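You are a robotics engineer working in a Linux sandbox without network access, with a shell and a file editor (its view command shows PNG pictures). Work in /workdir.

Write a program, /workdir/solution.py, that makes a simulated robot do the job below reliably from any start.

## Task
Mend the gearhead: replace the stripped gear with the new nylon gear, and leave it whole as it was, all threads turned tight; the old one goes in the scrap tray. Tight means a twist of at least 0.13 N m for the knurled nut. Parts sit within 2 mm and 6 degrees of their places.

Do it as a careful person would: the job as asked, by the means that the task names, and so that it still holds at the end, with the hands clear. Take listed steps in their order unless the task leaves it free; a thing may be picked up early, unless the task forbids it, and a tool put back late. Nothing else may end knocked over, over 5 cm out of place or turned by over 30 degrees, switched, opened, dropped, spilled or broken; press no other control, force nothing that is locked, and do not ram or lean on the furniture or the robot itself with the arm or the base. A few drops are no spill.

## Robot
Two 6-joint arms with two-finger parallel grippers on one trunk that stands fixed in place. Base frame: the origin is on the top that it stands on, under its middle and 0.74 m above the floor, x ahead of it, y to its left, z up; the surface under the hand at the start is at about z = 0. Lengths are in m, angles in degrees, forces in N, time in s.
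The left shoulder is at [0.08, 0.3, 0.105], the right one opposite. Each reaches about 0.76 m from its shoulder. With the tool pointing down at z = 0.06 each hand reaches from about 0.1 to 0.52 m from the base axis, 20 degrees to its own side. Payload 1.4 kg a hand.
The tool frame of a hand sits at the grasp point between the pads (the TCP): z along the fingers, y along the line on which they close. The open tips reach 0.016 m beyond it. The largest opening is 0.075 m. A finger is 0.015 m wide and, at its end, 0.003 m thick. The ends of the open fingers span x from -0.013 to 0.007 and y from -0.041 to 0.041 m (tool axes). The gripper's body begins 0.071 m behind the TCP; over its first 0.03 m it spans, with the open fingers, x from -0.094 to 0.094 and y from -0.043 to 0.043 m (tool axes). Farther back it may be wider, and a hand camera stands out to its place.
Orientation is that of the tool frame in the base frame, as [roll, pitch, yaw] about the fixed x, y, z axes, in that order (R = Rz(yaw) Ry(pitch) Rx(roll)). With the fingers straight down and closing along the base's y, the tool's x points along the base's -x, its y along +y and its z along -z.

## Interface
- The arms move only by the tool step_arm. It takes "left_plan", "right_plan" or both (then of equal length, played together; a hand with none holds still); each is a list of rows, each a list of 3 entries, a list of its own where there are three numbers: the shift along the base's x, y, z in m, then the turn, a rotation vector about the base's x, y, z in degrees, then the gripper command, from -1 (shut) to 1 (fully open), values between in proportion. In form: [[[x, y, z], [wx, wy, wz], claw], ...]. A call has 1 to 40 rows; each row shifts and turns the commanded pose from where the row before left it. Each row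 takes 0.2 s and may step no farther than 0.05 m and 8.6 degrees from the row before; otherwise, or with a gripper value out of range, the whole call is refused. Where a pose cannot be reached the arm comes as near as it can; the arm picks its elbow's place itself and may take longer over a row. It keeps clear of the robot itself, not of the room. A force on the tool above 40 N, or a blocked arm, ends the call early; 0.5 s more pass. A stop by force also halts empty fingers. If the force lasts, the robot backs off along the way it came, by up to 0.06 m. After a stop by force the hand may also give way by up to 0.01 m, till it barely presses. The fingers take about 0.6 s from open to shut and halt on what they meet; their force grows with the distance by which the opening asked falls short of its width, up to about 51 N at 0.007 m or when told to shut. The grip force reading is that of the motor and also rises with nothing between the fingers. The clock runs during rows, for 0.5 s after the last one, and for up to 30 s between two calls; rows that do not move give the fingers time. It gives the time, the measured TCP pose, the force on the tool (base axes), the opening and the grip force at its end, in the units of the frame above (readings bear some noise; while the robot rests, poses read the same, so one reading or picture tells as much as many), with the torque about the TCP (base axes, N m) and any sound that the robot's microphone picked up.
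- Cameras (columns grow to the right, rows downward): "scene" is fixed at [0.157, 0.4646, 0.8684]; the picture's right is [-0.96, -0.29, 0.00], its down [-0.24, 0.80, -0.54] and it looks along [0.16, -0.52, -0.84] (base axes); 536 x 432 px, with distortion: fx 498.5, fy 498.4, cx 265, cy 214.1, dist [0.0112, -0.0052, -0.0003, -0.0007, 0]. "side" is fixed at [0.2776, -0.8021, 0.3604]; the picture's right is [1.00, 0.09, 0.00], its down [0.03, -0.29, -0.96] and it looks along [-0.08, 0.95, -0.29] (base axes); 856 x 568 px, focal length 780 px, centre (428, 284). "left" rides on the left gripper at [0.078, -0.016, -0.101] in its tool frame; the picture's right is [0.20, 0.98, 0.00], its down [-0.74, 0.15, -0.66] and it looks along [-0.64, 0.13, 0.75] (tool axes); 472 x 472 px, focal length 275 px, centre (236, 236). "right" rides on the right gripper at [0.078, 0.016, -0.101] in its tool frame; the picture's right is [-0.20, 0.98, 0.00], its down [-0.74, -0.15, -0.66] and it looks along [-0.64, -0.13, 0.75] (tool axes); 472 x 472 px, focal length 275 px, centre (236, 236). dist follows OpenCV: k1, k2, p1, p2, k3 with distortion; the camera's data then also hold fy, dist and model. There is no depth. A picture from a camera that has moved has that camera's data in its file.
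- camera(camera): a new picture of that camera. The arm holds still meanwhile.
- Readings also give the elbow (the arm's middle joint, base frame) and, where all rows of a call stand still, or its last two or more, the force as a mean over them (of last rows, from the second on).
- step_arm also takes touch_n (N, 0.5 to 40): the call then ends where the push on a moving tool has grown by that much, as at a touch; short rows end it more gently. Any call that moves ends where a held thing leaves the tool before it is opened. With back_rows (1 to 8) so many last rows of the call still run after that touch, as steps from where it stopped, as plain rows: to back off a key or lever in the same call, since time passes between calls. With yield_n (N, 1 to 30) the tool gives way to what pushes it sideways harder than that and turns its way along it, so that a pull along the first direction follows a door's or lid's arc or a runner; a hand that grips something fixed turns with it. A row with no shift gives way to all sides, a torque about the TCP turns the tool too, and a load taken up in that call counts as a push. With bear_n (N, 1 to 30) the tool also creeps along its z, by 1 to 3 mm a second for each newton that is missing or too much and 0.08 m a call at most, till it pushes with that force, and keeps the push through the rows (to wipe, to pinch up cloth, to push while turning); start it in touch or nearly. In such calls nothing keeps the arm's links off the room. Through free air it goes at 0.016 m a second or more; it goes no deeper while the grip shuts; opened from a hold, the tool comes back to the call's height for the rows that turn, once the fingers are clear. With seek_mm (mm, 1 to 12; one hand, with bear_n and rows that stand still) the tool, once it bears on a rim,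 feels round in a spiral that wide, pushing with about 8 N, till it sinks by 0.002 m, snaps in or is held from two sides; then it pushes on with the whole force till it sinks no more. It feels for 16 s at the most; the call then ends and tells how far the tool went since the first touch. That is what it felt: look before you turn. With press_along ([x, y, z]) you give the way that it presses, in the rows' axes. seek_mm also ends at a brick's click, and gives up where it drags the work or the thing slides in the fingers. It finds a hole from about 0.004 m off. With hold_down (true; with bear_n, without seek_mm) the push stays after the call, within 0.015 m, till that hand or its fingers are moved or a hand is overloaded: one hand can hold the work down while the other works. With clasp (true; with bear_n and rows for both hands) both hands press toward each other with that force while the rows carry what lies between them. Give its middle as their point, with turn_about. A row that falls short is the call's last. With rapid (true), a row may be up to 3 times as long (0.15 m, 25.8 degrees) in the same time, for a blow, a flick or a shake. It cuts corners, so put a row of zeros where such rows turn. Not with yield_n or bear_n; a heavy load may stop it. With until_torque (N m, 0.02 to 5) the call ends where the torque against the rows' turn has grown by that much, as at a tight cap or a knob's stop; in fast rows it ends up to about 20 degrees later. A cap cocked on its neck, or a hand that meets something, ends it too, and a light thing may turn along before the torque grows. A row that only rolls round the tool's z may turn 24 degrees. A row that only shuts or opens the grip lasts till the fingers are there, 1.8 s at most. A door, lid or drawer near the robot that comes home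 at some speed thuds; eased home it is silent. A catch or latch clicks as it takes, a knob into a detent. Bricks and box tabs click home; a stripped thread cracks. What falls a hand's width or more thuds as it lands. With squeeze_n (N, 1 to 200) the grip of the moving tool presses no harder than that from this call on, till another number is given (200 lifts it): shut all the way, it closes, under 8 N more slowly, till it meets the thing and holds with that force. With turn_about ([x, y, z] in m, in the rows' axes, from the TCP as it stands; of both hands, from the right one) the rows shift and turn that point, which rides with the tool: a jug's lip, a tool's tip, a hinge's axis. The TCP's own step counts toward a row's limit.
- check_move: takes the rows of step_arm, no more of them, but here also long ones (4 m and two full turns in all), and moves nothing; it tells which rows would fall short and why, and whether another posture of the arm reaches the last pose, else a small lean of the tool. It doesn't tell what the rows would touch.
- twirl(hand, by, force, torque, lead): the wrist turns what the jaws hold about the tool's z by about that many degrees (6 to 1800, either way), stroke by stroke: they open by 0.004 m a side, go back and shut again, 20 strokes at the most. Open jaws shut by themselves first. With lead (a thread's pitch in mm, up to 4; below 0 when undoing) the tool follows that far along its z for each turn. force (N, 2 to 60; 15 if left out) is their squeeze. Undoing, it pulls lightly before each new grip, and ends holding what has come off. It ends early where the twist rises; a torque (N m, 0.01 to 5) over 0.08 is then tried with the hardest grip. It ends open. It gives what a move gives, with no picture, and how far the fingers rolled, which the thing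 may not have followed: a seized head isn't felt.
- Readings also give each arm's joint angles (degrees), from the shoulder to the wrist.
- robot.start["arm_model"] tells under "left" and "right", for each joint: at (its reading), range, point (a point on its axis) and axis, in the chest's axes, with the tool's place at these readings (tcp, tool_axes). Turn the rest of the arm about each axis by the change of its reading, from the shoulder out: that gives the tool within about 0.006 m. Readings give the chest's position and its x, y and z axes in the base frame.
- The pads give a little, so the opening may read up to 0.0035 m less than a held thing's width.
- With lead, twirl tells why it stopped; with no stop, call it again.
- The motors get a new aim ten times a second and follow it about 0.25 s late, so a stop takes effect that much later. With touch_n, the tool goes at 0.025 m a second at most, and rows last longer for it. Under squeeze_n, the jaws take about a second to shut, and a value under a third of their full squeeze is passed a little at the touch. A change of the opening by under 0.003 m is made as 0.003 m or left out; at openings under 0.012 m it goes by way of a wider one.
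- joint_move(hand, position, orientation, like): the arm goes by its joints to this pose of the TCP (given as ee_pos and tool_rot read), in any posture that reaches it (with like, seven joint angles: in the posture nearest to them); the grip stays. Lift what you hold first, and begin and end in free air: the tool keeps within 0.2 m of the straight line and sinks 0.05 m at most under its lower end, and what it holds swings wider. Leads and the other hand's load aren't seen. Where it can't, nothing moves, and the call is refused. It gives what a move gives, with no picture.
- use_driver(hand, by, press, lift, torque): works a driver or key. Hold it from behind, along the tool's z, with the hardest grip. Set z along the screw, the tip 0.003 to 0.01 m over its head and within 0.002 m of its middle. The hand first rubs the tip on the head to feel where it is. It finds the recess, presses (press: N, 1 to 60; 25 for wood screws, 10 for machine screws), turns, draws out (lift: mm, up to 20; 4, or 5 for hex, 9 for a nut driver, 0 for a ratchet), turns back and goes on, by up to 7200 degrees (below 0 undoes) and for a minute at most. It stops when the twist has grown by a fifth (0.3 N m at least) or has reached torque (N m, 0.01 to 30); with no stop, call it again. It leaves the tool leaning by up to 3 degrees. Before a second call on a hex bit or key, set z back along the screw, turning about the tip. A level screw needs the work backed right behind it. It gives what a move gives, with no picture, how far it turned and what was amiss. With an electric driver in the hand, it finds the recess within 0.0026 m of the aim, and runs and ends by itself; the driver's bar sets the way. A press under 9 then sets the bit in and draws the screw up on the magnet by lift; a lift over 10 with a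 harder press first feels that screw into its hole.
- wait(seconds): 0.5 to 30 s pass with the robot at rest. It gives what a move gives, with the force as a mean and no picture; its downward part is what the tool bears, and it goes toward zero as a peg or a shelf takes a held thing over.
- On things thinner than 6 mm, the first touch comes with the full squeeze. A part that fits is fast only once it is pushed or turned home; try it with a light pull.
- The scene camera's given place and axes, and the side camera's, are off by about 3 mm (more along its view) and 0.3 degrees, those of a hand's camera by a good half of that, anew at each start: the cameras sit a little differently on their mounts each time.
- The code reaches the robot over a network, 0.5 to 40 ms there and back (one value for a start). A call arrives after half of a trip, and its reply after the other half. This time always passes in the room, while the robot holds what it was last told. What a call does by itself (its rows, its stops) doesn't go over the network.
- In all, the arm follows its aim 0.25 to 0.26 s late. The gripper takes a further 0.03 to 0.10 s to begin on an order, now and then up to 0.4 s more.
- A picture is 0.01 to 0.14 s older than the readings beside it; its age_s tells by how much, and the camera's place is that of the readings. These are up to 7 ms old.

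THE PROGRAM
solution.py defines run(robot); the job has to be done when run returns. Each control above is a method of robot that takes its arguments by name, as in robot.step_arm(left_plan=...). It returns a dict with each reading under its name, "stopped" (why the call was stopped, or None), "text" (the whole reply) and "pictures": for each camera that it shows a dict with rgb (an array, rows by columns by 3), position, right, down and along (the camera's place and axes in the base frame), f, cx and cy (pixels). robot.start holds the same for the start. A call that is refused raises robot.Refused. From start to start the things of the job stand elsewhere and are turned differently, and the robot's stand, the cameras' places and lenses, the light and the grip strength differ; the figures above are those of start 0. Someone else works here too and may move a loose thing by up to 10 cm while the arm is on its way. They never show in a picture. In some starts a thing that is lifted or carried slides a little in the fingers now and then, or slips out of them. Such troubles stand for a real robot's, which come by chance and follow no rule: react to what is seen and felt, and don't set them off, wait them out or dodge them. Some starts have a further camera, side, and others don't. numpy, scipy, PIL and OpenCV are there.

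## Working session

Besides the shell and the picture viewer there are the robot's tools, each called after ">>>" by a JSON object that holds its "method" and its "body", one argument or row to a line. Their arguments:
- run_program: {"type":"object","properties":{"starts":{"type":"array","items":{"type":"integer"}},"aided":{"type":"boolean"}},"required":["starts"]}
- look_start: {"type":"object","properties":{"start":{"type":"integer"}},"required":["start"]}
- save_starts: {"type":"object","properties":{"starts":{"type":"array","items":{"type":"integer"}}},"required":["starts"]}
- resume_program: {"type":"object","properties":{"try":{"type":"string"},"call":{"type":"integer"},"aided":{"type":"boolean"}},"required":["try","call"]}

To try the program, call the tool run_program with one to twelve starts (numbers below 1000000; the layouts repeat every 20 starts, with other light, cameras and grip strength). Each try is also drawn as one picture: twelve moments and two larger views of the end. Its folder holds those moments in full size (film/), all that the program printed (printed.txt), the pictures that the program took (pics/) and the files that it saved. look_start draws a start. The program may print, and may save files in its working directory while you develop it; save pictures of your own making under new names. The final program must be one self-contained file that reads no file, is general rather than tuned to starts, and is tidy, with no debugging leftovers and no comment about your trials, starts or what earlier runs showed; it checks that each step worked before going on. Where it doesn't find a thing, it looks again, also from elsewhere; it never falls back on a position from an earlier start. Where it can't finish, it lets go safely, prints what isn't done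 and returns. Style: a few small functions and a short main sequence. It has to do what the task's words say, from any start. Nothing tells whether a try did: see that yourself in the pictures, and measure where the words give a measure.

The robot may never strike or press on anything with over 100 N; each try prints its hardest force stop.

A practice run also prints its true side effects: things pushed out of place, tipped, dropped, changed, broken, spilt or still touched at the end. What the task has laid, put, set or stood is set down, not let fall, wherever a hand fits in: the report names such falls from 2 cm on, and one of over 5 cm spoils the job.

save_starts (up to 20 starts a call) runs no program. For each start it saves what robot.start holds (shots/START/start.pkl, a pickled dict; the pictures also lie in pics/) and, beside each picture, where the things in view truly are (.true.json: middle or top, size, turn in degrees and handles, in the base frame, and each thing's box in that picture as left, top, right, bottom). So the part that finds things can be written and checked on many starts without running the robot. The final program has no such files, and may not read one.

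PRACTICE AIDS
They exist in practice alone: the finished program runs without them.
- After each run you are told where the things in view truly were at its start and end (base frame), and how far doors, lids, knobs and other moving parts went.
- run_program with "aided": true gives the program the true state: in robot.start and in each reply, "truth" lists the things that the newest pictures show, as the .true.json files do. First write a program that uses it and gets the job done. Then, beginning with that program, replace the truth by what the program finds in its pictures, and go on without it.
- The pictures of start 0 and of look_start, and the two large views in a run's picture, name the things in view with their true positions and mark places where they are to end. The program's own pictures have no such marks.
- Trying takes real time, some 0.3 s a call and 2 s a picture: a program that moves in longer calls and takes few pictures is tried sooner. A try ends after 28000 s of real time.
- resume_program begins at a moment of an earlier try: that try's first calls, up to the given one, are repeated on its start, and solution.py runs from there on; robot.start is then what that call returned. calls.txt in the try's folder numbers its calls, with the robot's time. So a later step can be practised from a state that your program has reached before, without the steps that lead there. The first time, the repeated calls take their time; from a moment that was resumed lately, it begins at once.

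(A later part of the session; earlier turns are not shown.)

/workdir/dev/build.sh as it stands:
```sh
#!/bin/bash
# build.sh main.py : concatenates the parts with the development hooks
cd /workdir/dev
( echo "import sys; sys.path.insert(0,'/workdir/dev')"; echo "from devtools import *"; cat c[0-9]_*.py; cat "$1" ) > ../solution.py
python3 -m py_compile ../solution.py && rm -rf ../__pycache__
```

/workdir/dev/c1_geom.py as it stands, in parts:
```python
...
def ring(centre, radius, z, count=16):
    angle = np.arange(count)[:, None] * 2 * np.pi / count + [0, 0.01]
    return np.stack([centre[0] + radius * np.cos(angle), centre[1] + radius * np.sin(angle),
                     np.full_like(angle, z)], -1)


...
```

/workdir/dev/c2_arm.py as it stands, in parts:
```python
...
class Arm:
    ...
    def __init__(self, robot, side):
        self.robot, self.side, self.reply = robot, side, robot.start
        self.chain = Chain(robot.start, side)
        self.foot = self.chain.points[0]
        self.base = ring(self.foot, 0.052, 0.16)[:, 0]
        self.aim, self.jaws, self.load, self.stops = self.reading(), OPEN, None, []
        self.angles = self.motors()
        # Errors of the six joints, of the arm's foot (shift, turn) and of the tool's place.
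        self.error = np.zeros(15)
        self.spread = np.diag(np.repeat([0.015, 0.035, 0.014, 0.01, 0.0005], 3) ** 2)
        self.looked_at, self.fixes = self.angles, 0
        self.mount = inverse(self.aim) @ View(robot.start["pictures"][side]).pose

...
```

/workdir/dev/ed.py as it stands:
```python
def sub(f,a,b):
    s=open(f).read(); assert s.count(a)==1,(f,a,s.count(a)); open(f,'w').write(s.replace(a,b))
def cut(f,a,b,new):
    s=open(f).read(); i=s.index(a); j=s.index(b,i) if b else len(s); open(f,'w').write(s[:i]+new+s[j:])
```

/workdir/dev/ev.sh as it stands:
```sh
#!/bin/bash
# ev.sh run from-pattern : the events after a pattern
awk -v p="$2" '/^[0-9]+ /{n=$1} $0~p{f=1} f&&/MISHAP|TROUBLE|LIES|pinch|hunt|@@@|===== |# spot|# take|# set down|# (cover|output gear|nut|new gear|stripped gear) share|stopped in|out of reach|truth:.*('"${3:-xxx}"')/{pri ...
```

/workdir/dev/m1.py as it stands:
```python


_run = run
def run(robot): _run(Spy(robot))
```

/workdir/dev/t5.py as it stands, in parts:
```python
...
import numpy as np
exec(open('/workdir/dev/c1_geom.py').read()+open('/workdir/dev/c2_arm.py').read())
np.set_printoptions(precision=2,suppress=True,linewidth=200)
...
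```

```bash
cd /workdir/dev && python3 - <<'E'
from ed import *
sub('c2_arm.py','ring(self.foot, 0.052, 0.16)','ring(self.foot, 0.062, 0.16)')
cut('m3.py','PLANS = ','\ndef run','''PLANS = {130: [(5, .25), (8, .8)], 132: [(5, .5), (9, .5)], 133: [(8, .6), (4, .4)], 134: [(5, .05), (8, .3)], 135: [(8, .9), (4, .75)],
         136: [(5, .8), (9, .25)], 137: [(8, .7), (5, .4)], 138: [(5, .15), (9, .7)], 139: [(8, .5), (7, .6)], 140: [(8, .99), (6, .3)]}''')
E
bash build.sh m1.py && cd /workdir && (python3 dev/fake.py 0 1 2 3 4 5 6 7 8 9 > /tmp/a.txt 2>&1 & python3 dev/fake.py 10 11 12 13 14 15 16 17 18 19 > /tmp/b.txt 2>&1; wait); cat /tmp/a.txt /tmp/b.txt | cut -c1-200; bash dev/build.sh m3.py
```

```text
0 sim 745 pics 65 lean 5 cpu 11.5 nut:r0 nut:r0 nut:r0 nut:r0 cov:r0 out:r0 str:r0 str:l0 >new:r0 >out:r0 >cov:r0 >nut:r0 >nut:r0 >nut:r0 >nut:r0
1 sim 754 pics 64 lean 8 cpu 11.8 nut:r0 nut:r0 nut:r0 nut:r0 cov:r0 out:r0 str:r0 str:l0 >new:r0 >out:r0 >cov:r0 >nut:r0 >nut:r0 >nut:r0 >nut:r0
2 sim 762 pics 65 lean 5 cpu 10.4 nut:l0 nut:l0 nut:r0 nut:r0 cov:r0 out:r0 str:r0 str:l0 >new:r0 >out:r0 >cov:r0 >nut:l0 >nut:l0 >nut:r0 >nut:r0
3 sim 759 pics 65 lean 5 cpu 13.6 nut:r0 nut:r0 nut:r0 nut:r0 cov:r0 out:r0 str:r0 str:l0 >new:r0 >out:r0 >cov:r0 >nut:r0 >nut:r0 >nut:r0 >nut:r4
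4 sim 754 pics 65 lean 0 cpu 9.8 nut:r0 nut:r0 nut:l0 nut:l0 cov:r0 out:r0 str:r0 str:l0 >new:r0 >out:r0 >cov:r0 >nut:r0 >nut:r0 >nut:l0 >nut:l0
5 sim 750 pics 63 lean 5 cpu 12.4 nut:r0 nut:r0 nut:r0 nut:r0 cov:r0 out:r0 str:r0 str:l0 >new:r0 >out:r0 >cov:r0 >nut:r0 >nut:r0 >nut:r0 >nut:r0
6 sim 755 pics 65 lean 5 cpu 11.4 nut:r0 nut:r0 nut:r0 nut:r0 cov:r0 out:r0 str:r0 str:l0 >new:r0 >out:r0 >cov:r0 >nut:r3 >nut:r0 >nut:r0 >nut:r0
7 HUNT scrap tray sim 750 pics 65 lean 5 cpu 10.7 nut:r0 nut:r0 nut:r0 nut:r0 cov:r0 out:r0 str:r0 str:l0 >new:r0 >out:r0 >cov:r0 >nut:r0 >nut:r0 >nut:r0 >nut:r0
8 sim 744 pics 65 lean 5 cpu 11.1 nut:r0 nut:r0 nut:r0 nut:r0 cov:r0 out:r0 str:r0 str:l0 >new:r0 >out:r0 >cov:r0 >nut:r0 >nut:r0 >nut:r0 >nut:r0
9 sim 746 pics 65 lean 5 cpu 11.2 nut:r0 nut:r0 nut:r0 nut:r0 cov:r0 out:r0 str:r0 str:l0 >new:r0 >out:r0 >cov:r0 >nut:r0 >nut:r0 >nut:r0 >nut:r0
10 sim 761 pics 65 lean 0 cpu 10.6 nut:r0 nut:r0 nut:l0 nut:l0 cov:r0 out:r0 str:r0 str:l0 >new:r0 >out:r0 >cov:r0 >nut:r0 >nut:r0 >nut:l0 >nut:l0
11 sim 758 pics 65 lean 5 cpu 12.7 nut:r0 nut:r0 nut:r0 nut:r0 cov:r0 out:r0 str:r0 str:l0 >new:r0 >out:r0 >cov:r0 >nut:r4 >nut:r0 >nut:r0 >nut:r0
12 sim 757 pics 65 lean 5 cpu 9.9 nut:r0 nut:r0 nut:l0 nut:l0 cov:r0 out:r0 str:r0 str:l0 >new:r0 >out:r0 >cov:r0 >nut:r0 >nut:r0 >nut:l0 >nut:l0
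13 sim 755 pics 65 lean 5 cpu 12.8 nut:r0 nut:r0 nut:r0 nut:r0 cov:r0 out:r0 str:r0 str:l0 >new:r0 >out:r0 >cov:r0 >nut:r0 >nut:r0 >nut:r0 >nut:r0
14 sim 747 pics 65 lean 5 cpu 11.3 nut:r0 nut:r0 nut:r0 nut:r0 cov:r0 out:r0 str:r0 str:l0 >new:r0 >out:r0 >cov:r0 >nut:r0 >nut:r0 >nut:r0 >nut:r0
15 sim 749 pics 64 lean 11 cpu 9.8 nut:r0 nut:r0 nut:l0 nut:l0 cov:r0 out:r0 str:r0 str:l0 >new:r0 >out:r0 >cov:r0 >nut:r0 >nut:r0 >nut:l0 >nut:l0
16 sim 751 pics 65 lean 5 cpu 11.8 nut:r0 nut:r0 nut:r0 nut:r0 cov:r0 out:r0 str:r0 str:l0 >new:r0 >out:r0 >cov:r0 >nut:r0 >nut:r0 >nut:r0 >nut:r0
17 sim 749 pics 65 lean 5 cpu 12.3 nut:r0 nut:r0 nut:r0 nut:r0 cov:r0 out:r0 str:r0 str:l0 >new:r0 >out:r0 >cov:r0 >nut:r0 >nut:r0 >nut:r0 >nut:r0
18 sim 766 pics 65 lean 3 cpu 9.9 nut:l0 nut:l0 nut:r0 nut:r0 cov:r0 out:r0 str:r0 str:l0 >new:r0 >out:r0 >cov:r0 >nut:l0 >nut:l0 >nut:r0 >nut:r0
19 sim 738 pics 65 lean 5 cpu 9.9 nut:r0 nut:r0 nut:r0 nut:r0 cov:r0 out:r0 str:r0 str:l0 >new:r0 >out:r0 >cov:r0 >nut:r0 >nut:r0 >nut:r0 >nut:r0
```

>>> {"method": "run_program", "body": {
  "starts": [130,132,133,134,135,136,137,138,139,140,141,142],
  "aided": true
}}

```text
start 130: the program ran to its end; ended at 1118 s after 907 calls; force stops 0; side effects: none; picture: runs/023_start130/film.png
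truly, at the start (base frame, m): gearhead cover middle [0.27, 0.02, 0.041], turned -90.0 degrees; new nylon gear middle [0.106, -0.013, 0.008], turned -119.0 degrees; output gear middle [0.27, -0.01, 0.051], turned -90.0 degrees; knurled nut middle [0.25, 0.079, 0.06], turned -90.0 degrees; knurled nut middle [0.29, 0.079, 0.06], turned -90.0 degrees; knurled nut middle [0.25, -0.039, 0.06], turned -90.0 degrees; knurled nut middle [0.289, -0.039, 0.06], turned -90.0 degrees; scrap top [0.248, 0.26, 0.004], turned -101.0 degrees; parts tray middle [0.34, -0.31, 0.01], turned -90.0 degrees; scrap tray middle [0.248, 0.26, 0.018], turned -101.0 degrees; gearhead leaflet middle [0.531, 0.13, 0.133], turned -86.0 degrees; taped stock carton middle [0.645, -0.43, 0.055], turned -94.0 degrees
truly, at the end (base frame, m): gearhead cover middle [0.27, 0.02, 0.041], turned -90.0 degrees; new nylon gear middle [0.27, 0.02, 0.039], turned -99.0 degrees; output gear middle [0.27, -0.01, 0.051], turned 81.0 degrees; knurled nut middle [0.251, 0.079, 0.059], turned 95.0 degrees; knurled nut middle [0.29, 0.079, 0.059], turned 91.0 degrees; knurled nut middle [0.251, -0.039, 0.059], turned 27.0 degrees; knurled nut middle [0.29, -0.039, 0.059], turned 67.0 degrees; stripped gear middle [0.248, 0.262, 0.012], turned -25.0 degrees; scrap top [0.248, 0.26, 0.004], turned -101.0 degrees; scrap tray middle [0.248, 0.26, 0.018], turned -101.0 degrees; parts tray middle [0.34, -0.31, 0.01], turned -90.0 degrees; gearhead leaflet middle [0.531, 0.13, 0.133], turned -86.0 degrees; taped stock carton middle [0.645, -0.43, 0.055], turned -94.0 degrees
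The output gear has slipped from the fingers; trying again
The output gear has slipped from the fingers; trying again

start 132: the program ran to its end; ended at 1048 s after 845 calls; force stops 0; side effects: none; picture: runs/023_start132/film.png
truly, at the start (base frame, m): gearhead cover middle [0.32, -0.03, 0.041], turned -90.0 degrees; new nylon gear middle [0.286, -0.212, 0.008], turned 52.0 degrees; output gear middle [0.32, -0.06, 0.051], turned -90.0 degrees; knurled nut middle [0.3, 0.029, 0.06], turned -90.0 degrees; knurled nut middle [0.34, 0.029, 0.06], turned -90.0 degrees; knurled nut middle [0.3, -0.089, 0.06], turned -90.0 degrees; knurled nut middle [0.339, -0.089, 0.06], turned -90.0 degrees; scrap top [0.308, 0.207, 0.004], turned -91.0 degrees; parts tray middle [0.39, -0.36, 0.01], turned -90.0 degrees; scrap tray middle [0.308, 0.207, 0.018], turned -91.0 degrees; gearhead leaflet middle [0.624, -0.072, 0.133], turned -85.0 degrees; taped stock carton middle [0.695, -0.48, 0.055], turned -94.0 degrees
truly, at the end (base frame, m): gearhead cover middle [0.32, -0.03, 0.041], turned -90.0 degrees; new nylon gear middle [0.32, -0.029, 0.039], turned 159.0 degrees; output gear middle [0.32, -0.06, 0.051], turned -17.0 degrees; knurled nut middle [0.3, 0.029, 0.059], turned 130.0 degrees; knurled nut middle [0.34, 0.029, 0.059], turned 88.0 degrees; knurled nut middle [0.301, -0.089, 0.059], turned 90.0 degrees; knurled nut middle [0.34, -0.089, 0.059], turned 79.0 degrees; scrap top [0.308, 0.207, 0.004], turned -91.0 degrees; scrap tray middle [0.308, 0.207, 0.018], turned -91.0 degrees; parts tray middle [0.39, -0.36, 0.01], turned -90.0 degrees; gearhead leaflet middle [0.624, -0.072, 0.133], turned -85.0 degrees
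The output gear has slipped from the fingers; trying again
The cover has slipped from the fingers; trying again

start 133: the program ran to its end; ended at 1084 s after 877 calls; force stops 0; side effects: none; picture: runs/023_start133/film.png
truly, at the start (base frame, m): gearhead cover middle [0.27, -0.13, 0.041], turned -90.0 degrees; new nylon gear middle [0.255, -0.001, 0.008], turned 113.0 degrees; output gear middle [0.27, -0.16, 0.051], turned -90.0 degrees; knurled nut middle [0.25, -0.071, 0.06], turned -90.0 degrees; knurled nut middle [0.29, -0.071, 0.06], turned -90.0 degrees; knurled nut middle [0.25, -0.189, 0.06], turned -90.0 degrees; knurled nut middle [0.289, -0.189, 0.06], turned -90.0 degrees; scrap top [0.252, 0.145, 0.004], turned -71.0 degrees; parts tray middle [0.34, -0.46, 0.01], turned -90.0 degrees; scrap tray middle [0.252, 0.145, 0.018], turned -71.0 degrees; gearhead leaflet middle [0.529, -0.003, 0.133], turned -77.0 degrees; taped stock carton middle [0.645, -0.58, 0.055], turned -94.0 degrees
truly, at the end (base frame, m): gearhead cover middle [0.27, -0.13, 0.041], turned -90.0 degrees; brass gear middle [0.27, -0.101, 0.031], turned -90.0 degrees; new nylon gear middle [0.27, -0.13, 0.039], turned 132.0 degrees; output gear middle [0.27, -0.16, 0.051], turned -5.0 degrees; knurled nut middle [0.251, -0.071, 0.059], turned 94.0 degrees; knurled nut middle [0.29, -0.071, 0.059], turned 87.0 degrees; knurled nut middle [0.25, -0.189, 0.059], turned 86.0 degrees; knurled nut middle [0.29, -0.189, 0.059], turned 84.0 degrees; stripped gear middle [0.251, 0.15, 0.012], turned 6.0 degrees; scrap top [0.252, 0.145, 0.004], turned -71.0 degrees; parts tray middle [0.34, -0.461, 0.01], turned -90.0 degrees; scrap tray middle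 [0.252, 0.145, 0.018], turned -71.0 degrees; gearhead leaflet middle [0.529, -0.003, 0.133], turned -77.0 degrees
The cover has slipped from the fingers; trying again
The right hand was stopped on its way; trying again
The right hand was stopped on its way; trying again
The output gear has slipped from the fingers; trying again

start 134: the program ran to its end; ended at 1035 s after 814 calls; force stops 0; side effects: none; picture: runs/023_start134/film.png
truly, at the start (base frame, m): gearhead cover middle [0.27, -0.13, 0.041], turned -90.0 degrees; new nylon gear middle [0.17, -0.179, 0.008], turned -168.0 degrees; output gear middle [0.27, -0.16, 0.051], turned -90.0 degrees; knurled nut middle [0.25, -0.071, 0.06], turned -90.0 degrees; knurled nut middle [0.29, -0.071, 0.06], turned -90.0 degrees; knurled nut middle [0.25, -0.189, 0.06], turned -90.0 degrees; knurled nut middle [0.289, -0.189, 0.06], turned -90.0 degrees; scrap top [0.287, 0.218, 0.004], turned -115.0 degrees; scrap tray middle [0.287, 0.218, 0.018], turned -115.0 degrees; gearhead leaflet middle [0.532, -0.102, 0.133], turned -104.0 degrees; parts tray middle [0.34, -0.46, 0.01], turned -90.0 degrees; taped stock carton middle [0.645, -0.58, 0.055], turned -94.0 degrees
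truly, at the end (base frame, m): gearhead cover middle [0.27, -0.13, 0.041], turned -90.0 degrees; new nylon gear middle [0.27, -0.129, 0.039], turned -76.0 degrees; output gear middle [0.27, -0.16, 0.051], turned -45.0 degrees; knurled nut middle [0.251, -0.071, 0.059], turned 43.0 degrees; knurled nut middle [0.289, -0.071, 0.059], turned 97.0 degrees; knurled nut middle [0.251, -0.189, 0.059], turned 87.0 degrees; knurled nut middle [0.29, -0.189, 0.059], turned 86.0 degrees; stripped gear middle [0.287, 0.22, 0.012], turned 20.0 degrees; scrap top [0.287, 0.218, 0.004], turned -115.0 degrees; scrap tray middle [0.287, 0.218, 0.018], turned -115.0 degrees; parts tray middle [0.34, -0.46, 0.01], turned -90.0 degrees; gearhead leaflet middle [0.543, -0.096, 0.133], turned -102.0 degrees
The output gear has slipped from the fingers; trying again
The output gear has slipped from the fingers; trying again

start 135: the program ran to its end; ended at 643 s after 494 calls; force stops 0; side effects: none; picture: runs/023_start135/film.png
truly, at the start (base frame, m): gearhead cover middle [0.32, -0.03, 0.041], turned -90.0 degrees; new nylon gear middle [0.406, -0.01, 0.008], turned -64.0 degrees; output gear middle [0.32, -0.06, 0.051], turned -90.0 degrees; knurled nut middle [0.3, 0.029, 0.06], turned -90.0 degrees; knurled nut middle [0.34, 0.029, 0.06], turned -90.0 degrees; knurled nut middle [0.3, -0.089, 0.06], turned -90.0 degrees; knurled nut middle [0.339, -0.089, 0.06], turned -90.0 degrees; scrap top [0.411, 0.149, 0.004], turned -77.0 degrees; parts tray middle [0.39, -0.36, 0.01], turned -90.0 degrees; scrap tray middle [0.411, 0.149, 0.018], turned -77.0 degrees; gearhead leaflet middle [0.599, 0.1, 0.133], turned -88.0 degrees; taped stock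 carton middle [0.695, -0.48, 0.055], turned -94.0 degrees
truly, at the end (base frame, m): gearhead cover middle [0.19, -0.119, 0.017], turned -90.0 degrees; brass gear middle [0.32, -0.001, 0.031], turned -90.0 degrees; new nylon gear middle [0.32, -0.029, 0.039], turned -21.0 degrees; output gear middle [0.331, -0.299, 0.017], turned -6.0 degrees; knurled nut middle [0.258, 0.105, 0.007], turned 71.0 degrees; knurled nut middle [0.303, 0.113, 0.007], turned 112.0 degrees; knurled nut middle [0.253, -0.167, 0.007], turned 46.0 degrees; knurled nut middle [0.301, -0.177, 0.007], turned 43.0 degrees; stripped gear middle [0.409, 0.148, 0.012], turned -65.0 degrees; scrap top [0.411, 0.149, 0.004], turned -77.0 degrees; parts tray middle [0.394, -0.362, 0.01], turned -91.0 degrees; scrap tray middle [0.411, 0.149, 0.018], turned -77.0 degrees; gearhead leaflet middle [0.599, 0.1, 0.133], turned -88.0 degrees
The cover has slipped from the fingers; trying again
The output gear has slipped from the fingers; trying again
Stopped: the output gear is not to be found. Not done: put on the output gear, put on the cover, put on the nut, put on the nut, put on the nut, put on the nut.

start 136: the program ran to its end; ended at 988 s after 787 calls; force stops 0; side effects: none; picture: runs/023_start136/film.png
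truly, at the start (base frame, m): gearhead cover middle [0.27, -0.08, 0.041], turned -90.0 degrees; new nylon gear middle [0.37, -0.193, 0.008], turned 20.0 degrees; output gear middle [0.27, -0.11, 0.051], turned -90.0 degrees; knurled nut middle [0.25, -0.021, 0.06], turned -90.0 degrees; knurled nut middle [0.29, -0.021, 0.06], turned -90.0 degrees; knurled nut middle [0.25, -0.139, 0.06], turned -90.0 degrees; knurled nut middle [0.289, -0.139, 0.06], turned -90.0 degrees; scrap top [0.216, 0.151, 0.004], turned -65.0 degrees; parts tray middle [0.34, -0.41, 0.01], turned -90.0 degrees; gearhead leaflet middle [0.556, -0.156, 0.133], turned -87.0 degrees; scrap tray middle [0.216, 0.151, 0.018], turned -65.0 degrees; taped stock carton middle [0.645, -0.53, 0.055], turned -94.0 degrees
truly, at the end (base frame, m): gearhead cover middle [0.27, -0.08, 0.041], turned -90.0 degrees; brass gear middle [0.27, -0.05, 0.031], turned -89.0 degrees; new nylon gear middle [0.27, -0.079, 0.039], turned 104.0 degrees; output gear middle [0.27, -0.11, 0.051], turned -96.0 degrees; knurled nut middle [0.25, -0.021, 0.059], turned 101.0 degrees; knurled nut middle [0.29, -0.021, 0.059], turned 91.0 degrees; knurled nut middle [0.251, -0.139, 0.059], turned 88.0 degrees; knurled nut middle [0.29, -0.139, 0.059], turned 89.0 degrees; stripped gear middle [0.214, 0.152, 0.012], turned -94.0 degrees; scrap top [0.216, 0.151, 0.004], turned -65.0 degrees; parts tray middle [0.34, -0.41, 0.01], turned -90.0 degrees; scrap tray middle [0.216, 0.151, 0.018], turned -65.0 degrees; gearhead leaflet middle [0.556, -0.156, 0.133], turned -87.0 degrees; taped stock carton middle [0.645, -0.53, 0.055], turned -94.0 degrees
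The output gear has slipped from the fingers; trying again
The cover has slipped from the fingers; trying again
The cover is not in the fingers; trying again

start 137: the program ran to its end; ended at 1259 s after 1078 calls; force stops 0; side effects: none; picture: runs/023_start137/film.png
truly, at the start (base frame, m): gearhead cover middle [0.32, -0.08, 0.041], turned -90.0 degrees; new nylon gear middle [0.353, -0.293, 0.008], turned -92.0 degrees; output gear middle [0.32, -0.11, 0.051], turned -90.0 degrees; knurled nut middle [0.3, -0.021, 0.06], turned -90.0 degrees; knurled nut middle [0.34, -0.021, 0.06], turned -90.0 degrees; knurled nut middle [0.3, -0.139, 0.06], turned -90.0 degrees; knurled nut middle [0.339, -0.139, 0.06], turned -90.0 degrees; scrap top [0.351, 0.131, 0.004], turned -92.0 degrees; parts tray middle [0.39, -0.41, 0.01], turned -90.0 degrees; scrap tray middle [0.351, 0.131, 0.018], turned -92.0 degrees; gearhead leaflet middle [0.533, -0.084, 0.133], turned -91.0 degrees; taped stock carton middle [0.695, -0.53, 0.055], turned -94.0 degrees
truly, at the end (base frame, m): gearhead cover middle [0.32, -0.08, 0.041], turned -90.0 degrees; brass gear middle [0.32, -0.051, 0.031], turned -90.0 degrees; new nylon gear middle [0.32, -0.08, 0.039], turned -21.0 degrees; output gear middle [0.32, -0.11, 0.051], turned -43.0 degrees; knurled nut middle [0.301, -0.021, 0.059], turned 76.0 degrees; knurled nut middle [0.34, -0.021, 0.059], turned 94.0 degrees; knurled nut middle [0.301, -0.139, 0.059], turned 45.0 degrees; knurled nut middle [0.34, -0.139, 0.059], turned 82.0 degrees; stripped gear middle [0.35, 0.131, 0.012], turned 104.0 degrees; scrap top [0.351, 0.131, 0.004], turned -92.0 degrees; parts tray middle [0.39, -0.41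, 0.01], turned -90.0 degrees; scrap tray middle [0.351, 0.131, 0.018], turned -92.0 degrees; gearhead leaflet middle [0.533, -0.084, 0.133], turned -91.0 degrees
The output gear has slipped from the fingers; trying again
The output gear has slipped from the fingers; trying again

start 138: the program ran to its end; ended at 879 s after 779 calls; force stops 0; side effects: none; picture: runs/023_start138/film.png
truly, at the start (base frame, m): gearhead cover middle [0.27, 0.02, 0.041], turned -90.0 degrees; new nylon gear middle [0.342, -0.024, 0.008], turned 67.0 degrees; output gear middle [0.27, -0.01, 0.051], turned -90.0 degrees; knurled nut middle [0.25, 0.079, 0.06], turned -90.0 degrees; knurled nut middle [0.29, 0.079, 0.06], turned -90.0 degrees; knurled nut middle [0.25, -0.039, 0.06], turned -90.0 degrees; knurled nut middle [0.289, -0.039, 0.06], turned -90.0 degrees; scrap top [0.222, 0.21, 0.004], turned -123.0 degrees; parts tray middle [0.34, -0.31, 0.01], turned -90.0 degrees; gearhead leaflet middle [0.541, 0.136, 0.133], turned -87.0 degrees; scrap tray middle [0.222, 0.21, 0.018], turned -123.0 degrees; taped stock carton middle [0.645, -0.43, 0.055], turned -94.0 degrees
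truly, at the end (base frame, m): gearhead cover middle [0.124, -0.097, 0.016], turned -91.0 degrees; brass gear middle [0.27, 0.05, 0.031], turned -90.0 degrees; new nylon gear middle [0.27, 0.02, 0.039], turned 132.0 degrees; knurled nut middle [0.188, 0.102, 0.007], turned 37.0 degrees; knurled nut middle [0.3, 0.166, 0.007], turned 92.0 degrees; knurled nut middle [0.219, -0.121, 0.007], turned 37.0 degrees; knurled nut middle [0.187, -0.08, 0.007], turned 122.0 degrees; stripped gear middle [0.221, 0.212, 0.012], turned -35.0 degrees; scrap top [0.222, 0.21, 0.004], turned -123.0 degrees; parts tray middle [0.34, -0.31, 0.01], turned -90.0 degrees; scrap tray middle [0.222, 0.21, 0.018], turned -123.0 degrees; gearhead leaflet middle [0.541, 0.136, 0.133], turned -87.0 degrees; taped stock carton middle [0.645, -0.43, 0.055], turned -94.0 degrees
The output gear has slipped from the fingers; trying again
The cover has slipped from the fingers; trying again
Stopped: the cover cannot be picked up. Not done: put on the cover, put on the nut, put on the nut, put on the nut, put on the nut.

start 139: the program ran to its end; ended at 586 s after 431 calls; force stops 0; side effects: none; picture: runs/023_start139/film.png
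truly, at the start (base frame, m): gearhead cover middle [0.32, -0.08, 0.041], turned -90.0 degrees; new nylon gear middle [0.232, -0.135, 0.008], turned -122.0 degrees; output gear middle [0.32, -0.11, 0.051], turned -90.0 degrees; knurled nut middle [0.3, -0.021, 0.06], turned -90.0 degrees; knurled nut middle [0.34, -0.021, 0.06], turned -90.0 degrees; knurled nut middle [0.3, -0.139, 0.06], turned -90.0 degrees; knurled nut middle [0.339, -0.139, 0.06], turned -90.0 degrees; scrap top [0.372, 0.208, 0.004], turned -115.0 degrees; scrap tray middle [0.372, 0.208, 0.018], turned -115.0 degrees; parts tray middle [0.39, -0.41, 0.01], turned -90.0 degrees; gearhead leaflet middle [0.616, -0.069, 0.133], turned -105.0 degrees; taped stock carton middle [0.695, -0.53, 0.055], turned -94.0 degrees
truly, at the end (base frame, m): gearhead cover middle [0.421, -0.174, 0.017], turned -90.0 degrees; brass gear middle [0.32, -0.051, 0.031], turned -90.0 degrees; new nylon gear middle [0.314, -0.092, 0.044], turned -84.0 degrees; output gear middle [0.31, -0.317, 0.026], turned 180.0 degrees; knurled nut middle [0.293, -0.262, 0.007], turned 30.0 degrees; knurled nut middle [0.341, -0.262, 0.007], turned 52.0 degrees; knurled nut middle [0.271, -0.222, 0.007], turned 57.0 degrees; knurled nut middle [0.319, -0.222, 0.007], turned 62.0 degrees; stripped gear middle [0.371, 0.212, 0.012], turned -55.0 degrees; scrap top [0.372, 0.208, 0.004], turned -115.0 degrees; parts tray middle [0.39, -0.41, 0.01], turned -90.0 degrees; scrap tray middle [0.372, 0.208, 0.018], turned -115.0 degrees; gearhead leaflet middle [0.616, -0.069, 0.133], turned -105.0 degrees
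The new gear has slipped from the fingers; trying again
Stopped: the new gear is not to be found. Not done: put on the new gear, put on the output gear, put on the cover, put on the nut, put on the nut, put on the nut, put on the nut.

start 140: the program ran to its end; ended at 797 s after 647 calls; force stops 0; side effects: none; picture: runs/023_start140/film.png
truly, at the start (base frame, m): gearhead cover middle [0.32, -0.08, 0.041], turned -90.0 degrees; new nylon gear middle [0.258, -0.239, 0.008], turned -179.0 degrees; output gear middle [0.32, -0.11, 0.051], turned -90.0 degrees; knurled nut middle [0.3, -0.021, 0.06], turned -90.0 degrees; knurled nut middle [0.34, -0.021, 0.06], turned -90.0 degrees; knurled nut middle [0.3, -0.139, 0.06], turned -90.0 degrees; knurled nut middle [0.339, -0.139, 0.06], turned -90.0 degrees; scrap top [0.481, 0.233, 0.004], turned -128.0 degrees; scrap tray middle [0.481, 0.233, 0.018], turned -128.0 degrees; parts tray middle [0.39, -0.41, 0.01], turned -90.0 degrees; gearhead leaflet middle [0.548, -0.09, 0.133], turned -102.0 degrees; taped stock carton middle [0.695, -0.53, 0.055], turned -94.0 degrees
truly, at the end (base frame, m): gearhead cover middle [0.174, -0.108, 0.017], turned -90.0 degrees; brass gear middle [0.32, -0.05, 0.031], turned -90.0 degrees; new nylon gear middle [0.32, -0.08, 0.039], turned -131.0 degrees; output gear middle [0.358, -0.256, 0.026], turned 24.0 degrees; knurled nut middle [0.303, -0.267, 0.007], turned 44.0 degrees; knurled nut middle [0.239, -0.115, 0.007], turned 126.0 degrees; knurled nut middle [0.311, -0.219, 0.007], turned 64.0 degrees; knurled nut middle [0.239, -0.165, 0.007], turned 136.0 degrees; stripped gear middle [0.477, 0.237, 0.012], turned -111.0 degrees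; scrap top [0.481, 0.233, 0.004], turned -128.0 degrees; parts tray middle [0.39, -0.41, 0.01], turned -90.0 degrees; gearhead leaflet middle [0.548, -0.09, 0.133], turned -102.0 degrees; scrap tray middle [0.481, 0.233, 0.018], turned -128.0 degrees
The stripped gear has slipped from the fingers; trying again
The output gear has slipped from the fingers; trying again
Stopped: the right hand cannot reach [ 0.356 -0.25   0.125]. Not done: put on the output gear, put on the cover, put on the nut, put on the nut, put on the nut, put on the nut.
The right hand is not clear yet: the right hand cannot reach [ 0.356 -0.25   0.125]
The right hand is not clear yet: the right hand cannot reach [ 0.356 -0.25   0.125]
The right hand is not clear yet: the right hand cannot reach [ 0.356 -0.25   0.125]

start 141: the program ran to its end; ended at 915 s after 725 calls; force stops 0; side effects: none; picture: runs/023_start141/film.png
truly, at the start (base frame, m): gearhead cover middle [0.27, -0.08, 0.041], turned -90.0 degrees; new nylon gear middle [0.372, 0.007, 0.008], turned -176.0 degrees; output gear middle [0.27, -0.11, 0.051], turned -90.0 degrees; knurled nut middle [0.25, -0.021, 0.06], turned -90.0 degrees; knurled nut middle [0.29, -0.021, 0.06], turned -90.0 degrees; knurled nut middle [0.25, -0.139, 0.06], turned -90.0 degrees; knurled nut middle [0.289, -0.139, 0.06], turned -90.0 degrees; scrap top [0.209, 0.162, 0.004], turned -56.0 degrees; parts tray middle [0.34, -0.41, 0.01], turned -90.0 degrees; scrap tray middle [0.209, 0.162, 0.018], turned -56.0 degrees; gearhead leaflet middle [0.578, -0.012, 0.133], turned -77.0 degrees; taped stock carton middle [0.645, -0.53, 0.055], turned -94.0 degrees
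truly, at the end (base frame, m): gearhead cover middle [0.27, -0.081, 0.041], turned -90.0 degrees; brass gear middle [0.27, -0.05, 0.031], turned -90.0 degrees; new nylon gear middle [0.27, -0.08, 0.039], turned -145.0 degrees; output gear middle [0.27, -0.11, 0.051], turned -92.0 degrees; knurled nut middle [0.251, -0.021, 0.059], turned 90.0 degrees; knurled nut middle [0.29, -0.021, 0.059], turned 98.0 degrees; knurled nut middle [0.251, -0.139, 0.059], turned 91.0 degrees; knurled nut middle [0.29, -0.139, 0.059], turned 89.0 degrees; stripped gear middle [0.212, 0.16, 0.012], turned -59.0 degrees; scrap top [0.21, 0.162, 0.004], turned -56.0 degrees; parts tray middle [0.34, -0.41, 0.01], turned -90.0 degrees; scrap tray middle [0.21, 0.162, 0.018], turned -56.0 degrees; taped stock carton middle [0.645, -0.53, 0.055], turned -94.0 degrees; gearhead leaflet middle [0.578, -0.012, 0.133], turned -77.0 degrees

start 142: the program ran to its end; ended at 937 s after 746 calls; force stops 0; side effects: none; picture: runs/023_start142/film.png
truly, at the start (base frame, m): gearhead cover middle [0.32, -0.03, 0.041], turned -90.0 degrees; new nylon gear middle [0.277, -0.213, 0.008], turned 15.0 degrees; output gear middle [0.32, -0.06, 0.051], turned -90.0 degrees; knurled nut middle [0.3, 0.029, 0.06], turned -90.0 degrees; knurled nut middle [0.34, 0.029, 0.06], turned -90.0 degrees; knurled nut middle [0.3, -0.089, 0.06], turned -90.0 degrees; knurled nut middle [0.339, -0.089, 0.06], turned -90.0 degrees; scrap top [0.337, 0.3, 0.004], turned -68.0 degrees; scrap tray middle [0.337, 0.3, 0.018], turned -68.0 degrees; parts tray middle [0.39, -0.36, 0.01], turned -90.0 degrees; gearhead leaflet middle [0.627, -0.024, 0.133], turned -75.0 degrees; taped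 stock carton middle [0.695, -0.48, 0.055], turned -94.0 degrees
truly, at the end (base frame, m): gearhead cover middle [0.32, -0.03, 0.041], turned -90.0 degrees; new nylon gear middle [0.32, -0.03, 0.039], turned 76.0 degrees; output gear middle [0.32, -0.06, 0.051], turned -109.0 degrees; knurled nut middle [0.3, 0.029, 0.059], turned 117.0 degrees; knurled nut middle [0.34, 0.029, 0.059], turned 92.0 degrees; knurled nut middle [0.301, -0.089, 0.059], turned 95.0 degrees; knurled nut middle [0.34, -0.089, 0.059], turned 89.0 degrees; stripped gear middle [0.338, 0.3, 0.012], turned -39.0 degrees; scrap top [0.337, 0.3, 0.004], turned -68.0 degrees; scrap tray middle [0.337, 0.3, 0.018], turned -68.0 degrees; parts tray middle [0.39, -0.36, 0.01], turned -90.0 degrees
```

```bash
cd /workdir; for s in 140 135 139 138; do echo "#### $s"; W=200 bash dev/ev.sh 023_start$s "@@@" "output|cover|new" | head -60; done
```

```text
#### 140
276: @@@@@ injected drop of stripped gear
277: # MISHAP the stripped gear has slipped from the fingers
282: # stripped gear share 0.54 n 108 [0. 0.2 -0. -0. -0.1 -0.1] [258.466 -74.48 -0.029] 52.7938569455799
293: # LIES stripped gear score 0.83 [261. -74. 2.] tilt 8 views 5
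293: # pinch 6.15 [260.04 -74.22 24.25] [-0. -0. -1.] 0.02 0.0
296: # stripped gear share 0.52 n 103 [-0.5 0.2 0. -0.1 -0.2 -12.6] [257.601 -74.827 0.014] 104.72512506580436
296: # stripped gear share 0.57 n 115 [0.2 0.2 0. -0. -0.1 -0.9] [256.952 -75.117 0.001] -20.604897000367703
307: # LIES stripped gear score 0.75 [263. -75. 3.] tilt 10 views 5
307: # pinch 7.23 [260.04 -74.7 25.96] [0.05 0.02 -1. ] 0.02 0.0
313: # take [0.33 0.63 -1.58]
318: # spot [284. -320. 0.] 0 95
326: # set down 0.19
329: # stripped gear share 0.73 n 147 [-0. 0.5 0. -0.1 -0.1 -5.1] [285.341 -319.481 0.031] -114.24285592323733
331: # stripped gear share 0.76 n 151 [-0.3 -0.2 0.1 0. -0.2 3.3] [285.364 -319.372 0.099] -114.05579200001438
334: # take [-0.54 0.39 -0.96]
338: # spot [220. 8. 0.] 0 91
346: # set down -0.04
350: # stripped gear share 0.85 n 170 [0.1 -0.1 0. -0.2 0.1 26.6] [218.92 8.534 0.004] -75.41377300826193
352: # stripped gear share 0.88 n 175 [0.4 -0.1 0. 0.1 0.1 6.4] [218.993 8.048 0.035] -75.04936898414455
355: # take [0.43 -0.03 -1.18]
368: # set down 1.53
371: ===== put on new gear
374: # new gear share 0.68 n 135 [-0.2 -0.2 0. 0.1 -0.1 5.3] [255.556 -236.447 0.026] -61.693821530110505
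374: # new gear share 0.69 n 137 [0.2 0.3 0.1 -0.2 -0.1 13.8] [255.548 -236.361 0.052] 62.78882713535014
384: # LIES new gear score 0.62 [254. -236. 0.] tilt 0 views 5
384: # pinch 1.41 [254.36 -235.78 15.51] [-0.01 0. -1. ] 0.04 0.0
390: # take [-0.05 0.23 -1.95]
391: truth: new nylon gear [258, -239, 8] t0 y-180
393: truth: new nylon gear [259, -239, 29] t0 y-180
394: truth: new nylon gear [288, -321, 36] t0 y176
395: # spot [284. -320. 4.65] 0 91
396: truth: new nylon gear [290, -323, 22] t0 y176
397: truth: new nylon gear [288, -323, 18] t0 y176
398: truth: new nylon gear [289, -323, 16] t1 y176
399: truth: new nylon gear [287, -323, 13] t0 y176
400: truth: new nylon gear [288, -322, 9] t0 y176
401: truth: new nylon gear [289, -322, 8] t0 y176
403: truth: new nylon gear [289, -322, 8] t1 y176
404: truth: new nylon gear [289, -322, 8] t0 y176
404: # set down -3.46
407: # new gear share 0.70 n 141 [-0.2 -0.4 0. 0. -0.1 -5.2] [286.61 -318.969 0.026] -93.32185211385448
407: # new gear share 0.71 n 142 [-0.2 0.3 0. -0.1 -0.1 -5.4] [286.622 -318.971 0.02 ] -93.33519232648125
417: # LIES new gear score 0.80 [287. -319. -0.] tilt 0 views 5
417: # pinch 1.58 [286.52 -318.84 15.34] [0. 0. -1.] 0.04 0.0
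425: # take [-1.05 -0.53 -2.85]
426: truth: new nylon gear [289, -322, 8] t0 y177
428: truth: new nylon gear [287, -322, 24] t0 y177
429: truth: new nylon gear [285, -321, 37] t1 y136
430: # spot [284. -320. 4.65] 0 91
431: truth: new nylon gear [288, -323, 22] t0 y135
432: truth: new nylon gear [287, -322, 19] t0 y135
433: truth: new nylon gear [286, -323, 16] t1 y135
434: truth: new nylon gear [286, -323, 12] t1 y135
435: truth: new nylon gear [286, -323, 10] t1 y135
436: truth: new nylon gear [286, -323, 8] t1 y135
439: # set down -4.35
440: truth: new nylon gear [286, -324, 8] t0 y135
442: # new gear share 0.64 n 127 [0.1 0.4 0.1 -0. -0.3 1.6] [283.515 -321.375 0.07 ] 45.1262090889421
442: # new gear share 0.62 n 125 [-0.2 0.1 0.1 -0. -0.3 1.5] [283.525 -321.355 0.06 ] 45.11991175268559
452: # LIES new gear score 0.79 [285. -321. 0.] tilt 0 views 5
#### 135
239: @@@@@ injected drop of cover
240: truth: gearhead cover [217, -84, 17] t0 y-104
240: # MISHAP the cover has slipped from the fingers
244: # cover share 1.00 n 158 [0.6 0.9 -0.1 -0.2 -0.1 -12.3] [214.569 -86.311 -0.085] -13.70312962108624
246: # cover share 1.00 n 158 [0.4 0.3 0.1 0. 0.2 -12.5] [214.704 -86.269 0.053] -13.71450366683649
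250: # take [0.29 0.1 -0.67]
253: truth: gearhead cover [193, -117, 48] t0 y-90
254: # spot [188. -120. 0.] 0 525
255: truth: gearhead cover [188, -121, 27] t0 y-90
256: truth: gearhead cover [189, -119, 24] t0 y-90
257: truth: gearhead cover [189, -118, 21] t0 y-90
258: truth: gearhead cover [189, -119, 18] t0 y-90
259: truth: gearhead cover [190, -119, 17] t0 y-90
262: # set down 0.07
263: ===== take off output gear
271: # take [-0.04 0.33 0.19]
274: truth: output gear [321, -59, 66] t0 y-89
275: truth: output gear [280, -230, 60] t0 y-164
276: # spot [276. -232. 0.] 0 102
277: truth: output gear [278, -231, 35] t1 y-165
278: truth: output gear [276, -231, 32] t0 y-166
279: truth: output gear [277, -231, 31] t0 y-166
280: truth: output gear [277, -230, 27] t0 y-165
281: truth: output gear [277, -230, 26] t0 y-165
284: # set down 0.19
285: ===== take off stripped gear
293: # take [1.18 -0.64 0.27]
298: # spot [220. -0. 0.] 0 91
305: # set down 0.42
309: # stripped gear share 0.82 n 164 [-0.1 -0.4 0. -0.1 -0.1 5. ] [220.59 -0.451 0.037] -14.457916611902247
311: # stripped gear share 0.81 n 160 [-0.3 0.2 0. -0.2 0.2 -2.9] [220.636 -0.563 0.021] -14.626192851126683
314: # take [-0.05 0.36 -1.15]
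327: # set down 0.65
330: ===== put on new gear
333: # new gear share 0.99 n 199 [-0.1 0.1 0.1 0.2 -0.3 -2.5] [403.349 -11.425 0.107] 25.855858495147476
335: # new gear share 0.98 n 197 [-0.4 -0.4 0.3 0.4 -0.7 -1.8] [404.008 -11.424 0.276] 25.752134168488936
338: # take [0.92 0.28 -0.46]
341: truth: new nylon gear [324, -31, 73] t1 y-21
343: truth: new nylon gear [320, -31, 62] t0 y-20
344: truth: new nylon gear [319, -30, 62] t0 y-20
345: truth: new nylon gear [321, -28, 60] t1 y-21
347: truth: new nylon gear [320, -29, 59] t1 y-21
348: truth: new nylon gear [320, -29, 59] t0 y-21
350: truth: new nylon gear [319, -29, 58] t0 y-20
352: truth: new nylon gear [319, -30, 58] t0 y-21
354: truth: new nylon gear [320, -31, 58] t0 y-21
355: truth: new nylon gear [321, -30, 58] t0 y-21
357: truth: new nylon gear [321, -31, 59] t0 y-21
360: truth: new nylon gear [320, -30, 58] t0 y-21
361: truth: new nylon gear [318, -32, 55] t0 y-21
362: truth: new nylon gear [319, -31, 55] t0 y-21
363: truth: new nylon gear [320, -30, 56] t0 y-21
364: truth: new nylon gear [320, -29, 55] t0 y-21
365: truth: new nylon gear [320, -29, 54] t0 y-21
366: truth: new nylon gear [320, -29, 53] t0 y-21
367: truth: new nylon gear [320, -30, 52] t0 y-21
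368: truth: new nylon gear [320, -29, 50] t0 y-21
369: truth: new nylon gear [320, -29, 46] t0 y-21
370: truth: new nylon gear [320, -30, 43] t0 y-21
371: truth: new nylon gear [320, -30, 39] t0 y-21
#### 139
330: @@@@@ injected drop of new gear
331: truth: new nylon gear [314, -92, 44] t97 y-84
331: # MISHAP the new gear has slipped from the fingers
345: # LIES new gear score 0.00 [309. -29. 45.] tilt 153 views 5
347: # hunt new gear 0.13 0.6603177 [270.27 -96.45 0. ]
359: # LIES new gear score 0.00 [308. -104. 49.] tilt 110 views 5
359: # hunt new gear 0.22 0 0
359: # hunt new gear 0.22 0 0
360: # hunt new gear 0.13 0.3179116 [355.59 -222.71 0. ]
360: # hunt new gear 0.22 0.41189507 [378.2 -261.53 0. ]
360: # hunt new gear 0.22 0.41189507 [378.2 -261.53 0. ]
362: # hunt new gear 0.13 0 0
362: # hunt new gear 0.22 0 0
362: # hunt new gear 0.22 0 0
364: # hunt new gear 0.13 0 0
364: # hunt new gear 0.22 0.21377616 [497.64 -241.05 0. ]
364: # hunt new gear 0.22 0.21377616 [497.64 -241.05 0. ]
366: # hunt new gear 0.13 0 0
366: # hunt new gear 0.22 0 0
366: # hunt new gear 0.22 0 0
369: # hunt new gear 0.13 0 0
369: # hunt new gear 0.22 0 0
369: # hunt new gear 0.22 0 0
372: # hunt new gear 0.13 0 0
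372: # hunt new gear 0.22 0 0
372: # hunt new gear 0.22 0 0
374: # hunt new gear 0.13 0.5508504 [386.3 -89.63 0. ]
386: # LIES new gear score 0.06 [465. -204. 64.] tilt 117 views 5
386: # hunt new gear 0.22 0 0
386: # hunt new gear 0.22 0 0
388: # hunt new gear 0.13 0 0
388: # hunt new gear 0.22 0 0
388: # hunt new gear 0.22 0 0
390: # hunt new gear 0.13 0 0
390: # hunt new gear 0.22 0 0
390: # hunt new gear 0.22 0 0
392: # hunt new gear 0.13 0.0017730073 [318.05 -209.06 0. ]
392: # hunt new gear 0.22 0.035643432 [316.77 -210.34 0. ]
392: # hunt new gear 0.22 0.035643432 [316.77 -210.34 0. ]
395: # hunt new gear 0.13 0 0
395: # hunt new gear 0.22 0 0
395: # hunt new gear 0.22 0 0
397: # hunt new gear 0.13 0 0
397: # hunt new gear 0.22 0 0
397: # hunt new gear 0.22 0 0
399: # hunt new gear 0.13 0 0
399: # hunt new gear 0.22 0 0
399: # hunt new gear 0.22 0 0
402: # hunt new gear 0.13 0 0
402: # hunt new gear 0.22 0 0
402: # hunt new gear 0.22 0 0
405: # hunt new gear 0.13 0 0
405: # hunt new gear 0.22 0 0
405: # hunt new gear 0.22 0 0
407: # hunt new gear 0.13 0 0
407: # hunt new gear 0.22 0 0
407: # hunt new gear 0.22 0 0
410: # hunt new gear 0.13 0 0
410: # hunt new gear 0.22 0 0
410: # hunt new gear 0.22 0 0
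#### 138
265: @@@@@ injected drop of output gear
266: truth: brass gear [270, 50, 31] t0 y-90 | output gear [270, -10, 51] t0 y-90 | stripped gear [270, 21, 39] t0 y-89
266: # MISHAP the output gear has slipped from the fingers
269: # output gear share 0.79 n 110 [-0.2 -0.5 0. 0.1 -0. -3.3] [277.806 -0.066 24.509] -0.12095808132745792
277: # take [-1.33 1.18 0.02]
280: truth: output gear [272, -7, 67] t0 y-90
281: truth: output gear [274, -139, 60] t0 y-149
282: # spot [284. -128. -0.] 0 103
283: truth: output gear [275, -138, 36] t1 y-150
284: truth: output gear [274, -138, 32] t0 y-150
285: truth: output gear [277, -136, 30] t0 y-150
286: truth: output gear [276, -137, 26] t0 y-150
289: truth: output gear [276, -137, 26] t1 y-150
290: # set down -0.37
291: truth: output gear [277, -137, 26] t0 y-150
291: ===== take off stripped gear
297: # take [-0.01 -0.57 0.26]
302: # spot [180. 32. 0.] 0 95
311: # set down -0.5
315: truth: output gear [277, -137, 26] t0 y-150
315: # stripped gear share 0.78 n 156 [-0. 0.3 -0. -0.2 -0.1 0.3] [179.426 31.73 -0.005] 0.18503749612459988
317: # stripped gear share 0.84 n 169 [-0.5 -0. -0. -0. -0.2 0.2] [179.239 31.351 -0.007] 0.19415825307561607
320: # take [-0.36 -0.03 -1.3 ]
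333: # set down 0.09
336: ===== put on new gear
339: truth: output gear [277, -137, 26] t0 y-150
339: # new gear share 1.00 n 200 [-0.2 -0.1 0.1 -0.1 -0.4 13.4] [350.331 -14.145 0.142] -23.229978992104655
341: # new gear share 1.00 n 193 [-0.3 -0.3 0.2 -0. -0.8 0.9] [350.411 -14.136 0.227] -23.179823549641398
345: # take [-0.04 -0.3 -2.25]
348: truth: new nylon gear [271, 15, 71] t1 y131
350: truth: new nylon gear [271, 22, 66] t1 y132
351: truth: new nylon gear [269, 20, 59] t0 y132
352: truth: new nylon gear [269, 20, 57] t0 y132
354: truth: new nylon gear [270, 22, 59] t0 y132
355: truth: new nylon gear [270, 21, 60] t0 y132
356: truth: new nylon gear [270, 21, 58] t0 y132
362: truth: new nylon gear [270, 20, 58] t0 y132
363: truth: new nylon gear [269, 19, 56] t1 y132
364: truth: new nylon gear [269, 19, 55] t1 y132
365: truth: new nylon gear [270, 20, 52] t0 y132
366: truth: new nylon gear [270, 20, 50] t0 y132
367: truth: new nylon gear [270, 20, 48] t0 y132
368: truth: new nylon gear [270, 20, 43] t0 y132
369: truth: new nylon gear [270, 20, 41] t0 y132
370: truth: new nylon gear [270, 20, 39] t0 y132
372: truth: new nylon gear [270, 21, 39] t0 y132
375: truth: new nylon gear [270, 20, 39] t0 y132
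377: ===== put on output gear
379: truth: output gear [277, -137, 26] t0 y-150
379: # output gear share 0.87 n 131 [0.4 -0.4 0.1 0.1 0.1 -0.3] [284.79 -126.932 0.052] -59.98489434628383
381: # output gear share 0.85 n 118 [-0.1 -0.7 -0. -0. -0.3 0.8] [284.798 -126.767 -0.035] -59.93789589481866
384: # take [0.3 -0.24 -0.57]
385: truth: output gear [276, -137, 26] t0 y-150
387: truth: output gear [273, -12, 103] t0 y-108
389: truth: output gear [270, -11, 72] t0 y-108
390: truth: output gear [270, -10, 66] t0 y-108
391: truth: output gear [270, -11, 64] t0 y-108
394: truth: output gear [270, -10, 63] t0 y-108
396: truth: output gear [271, -9, 64] t0 y-108
398: truth: output gear [270, -10, 65] t0 y-108
```

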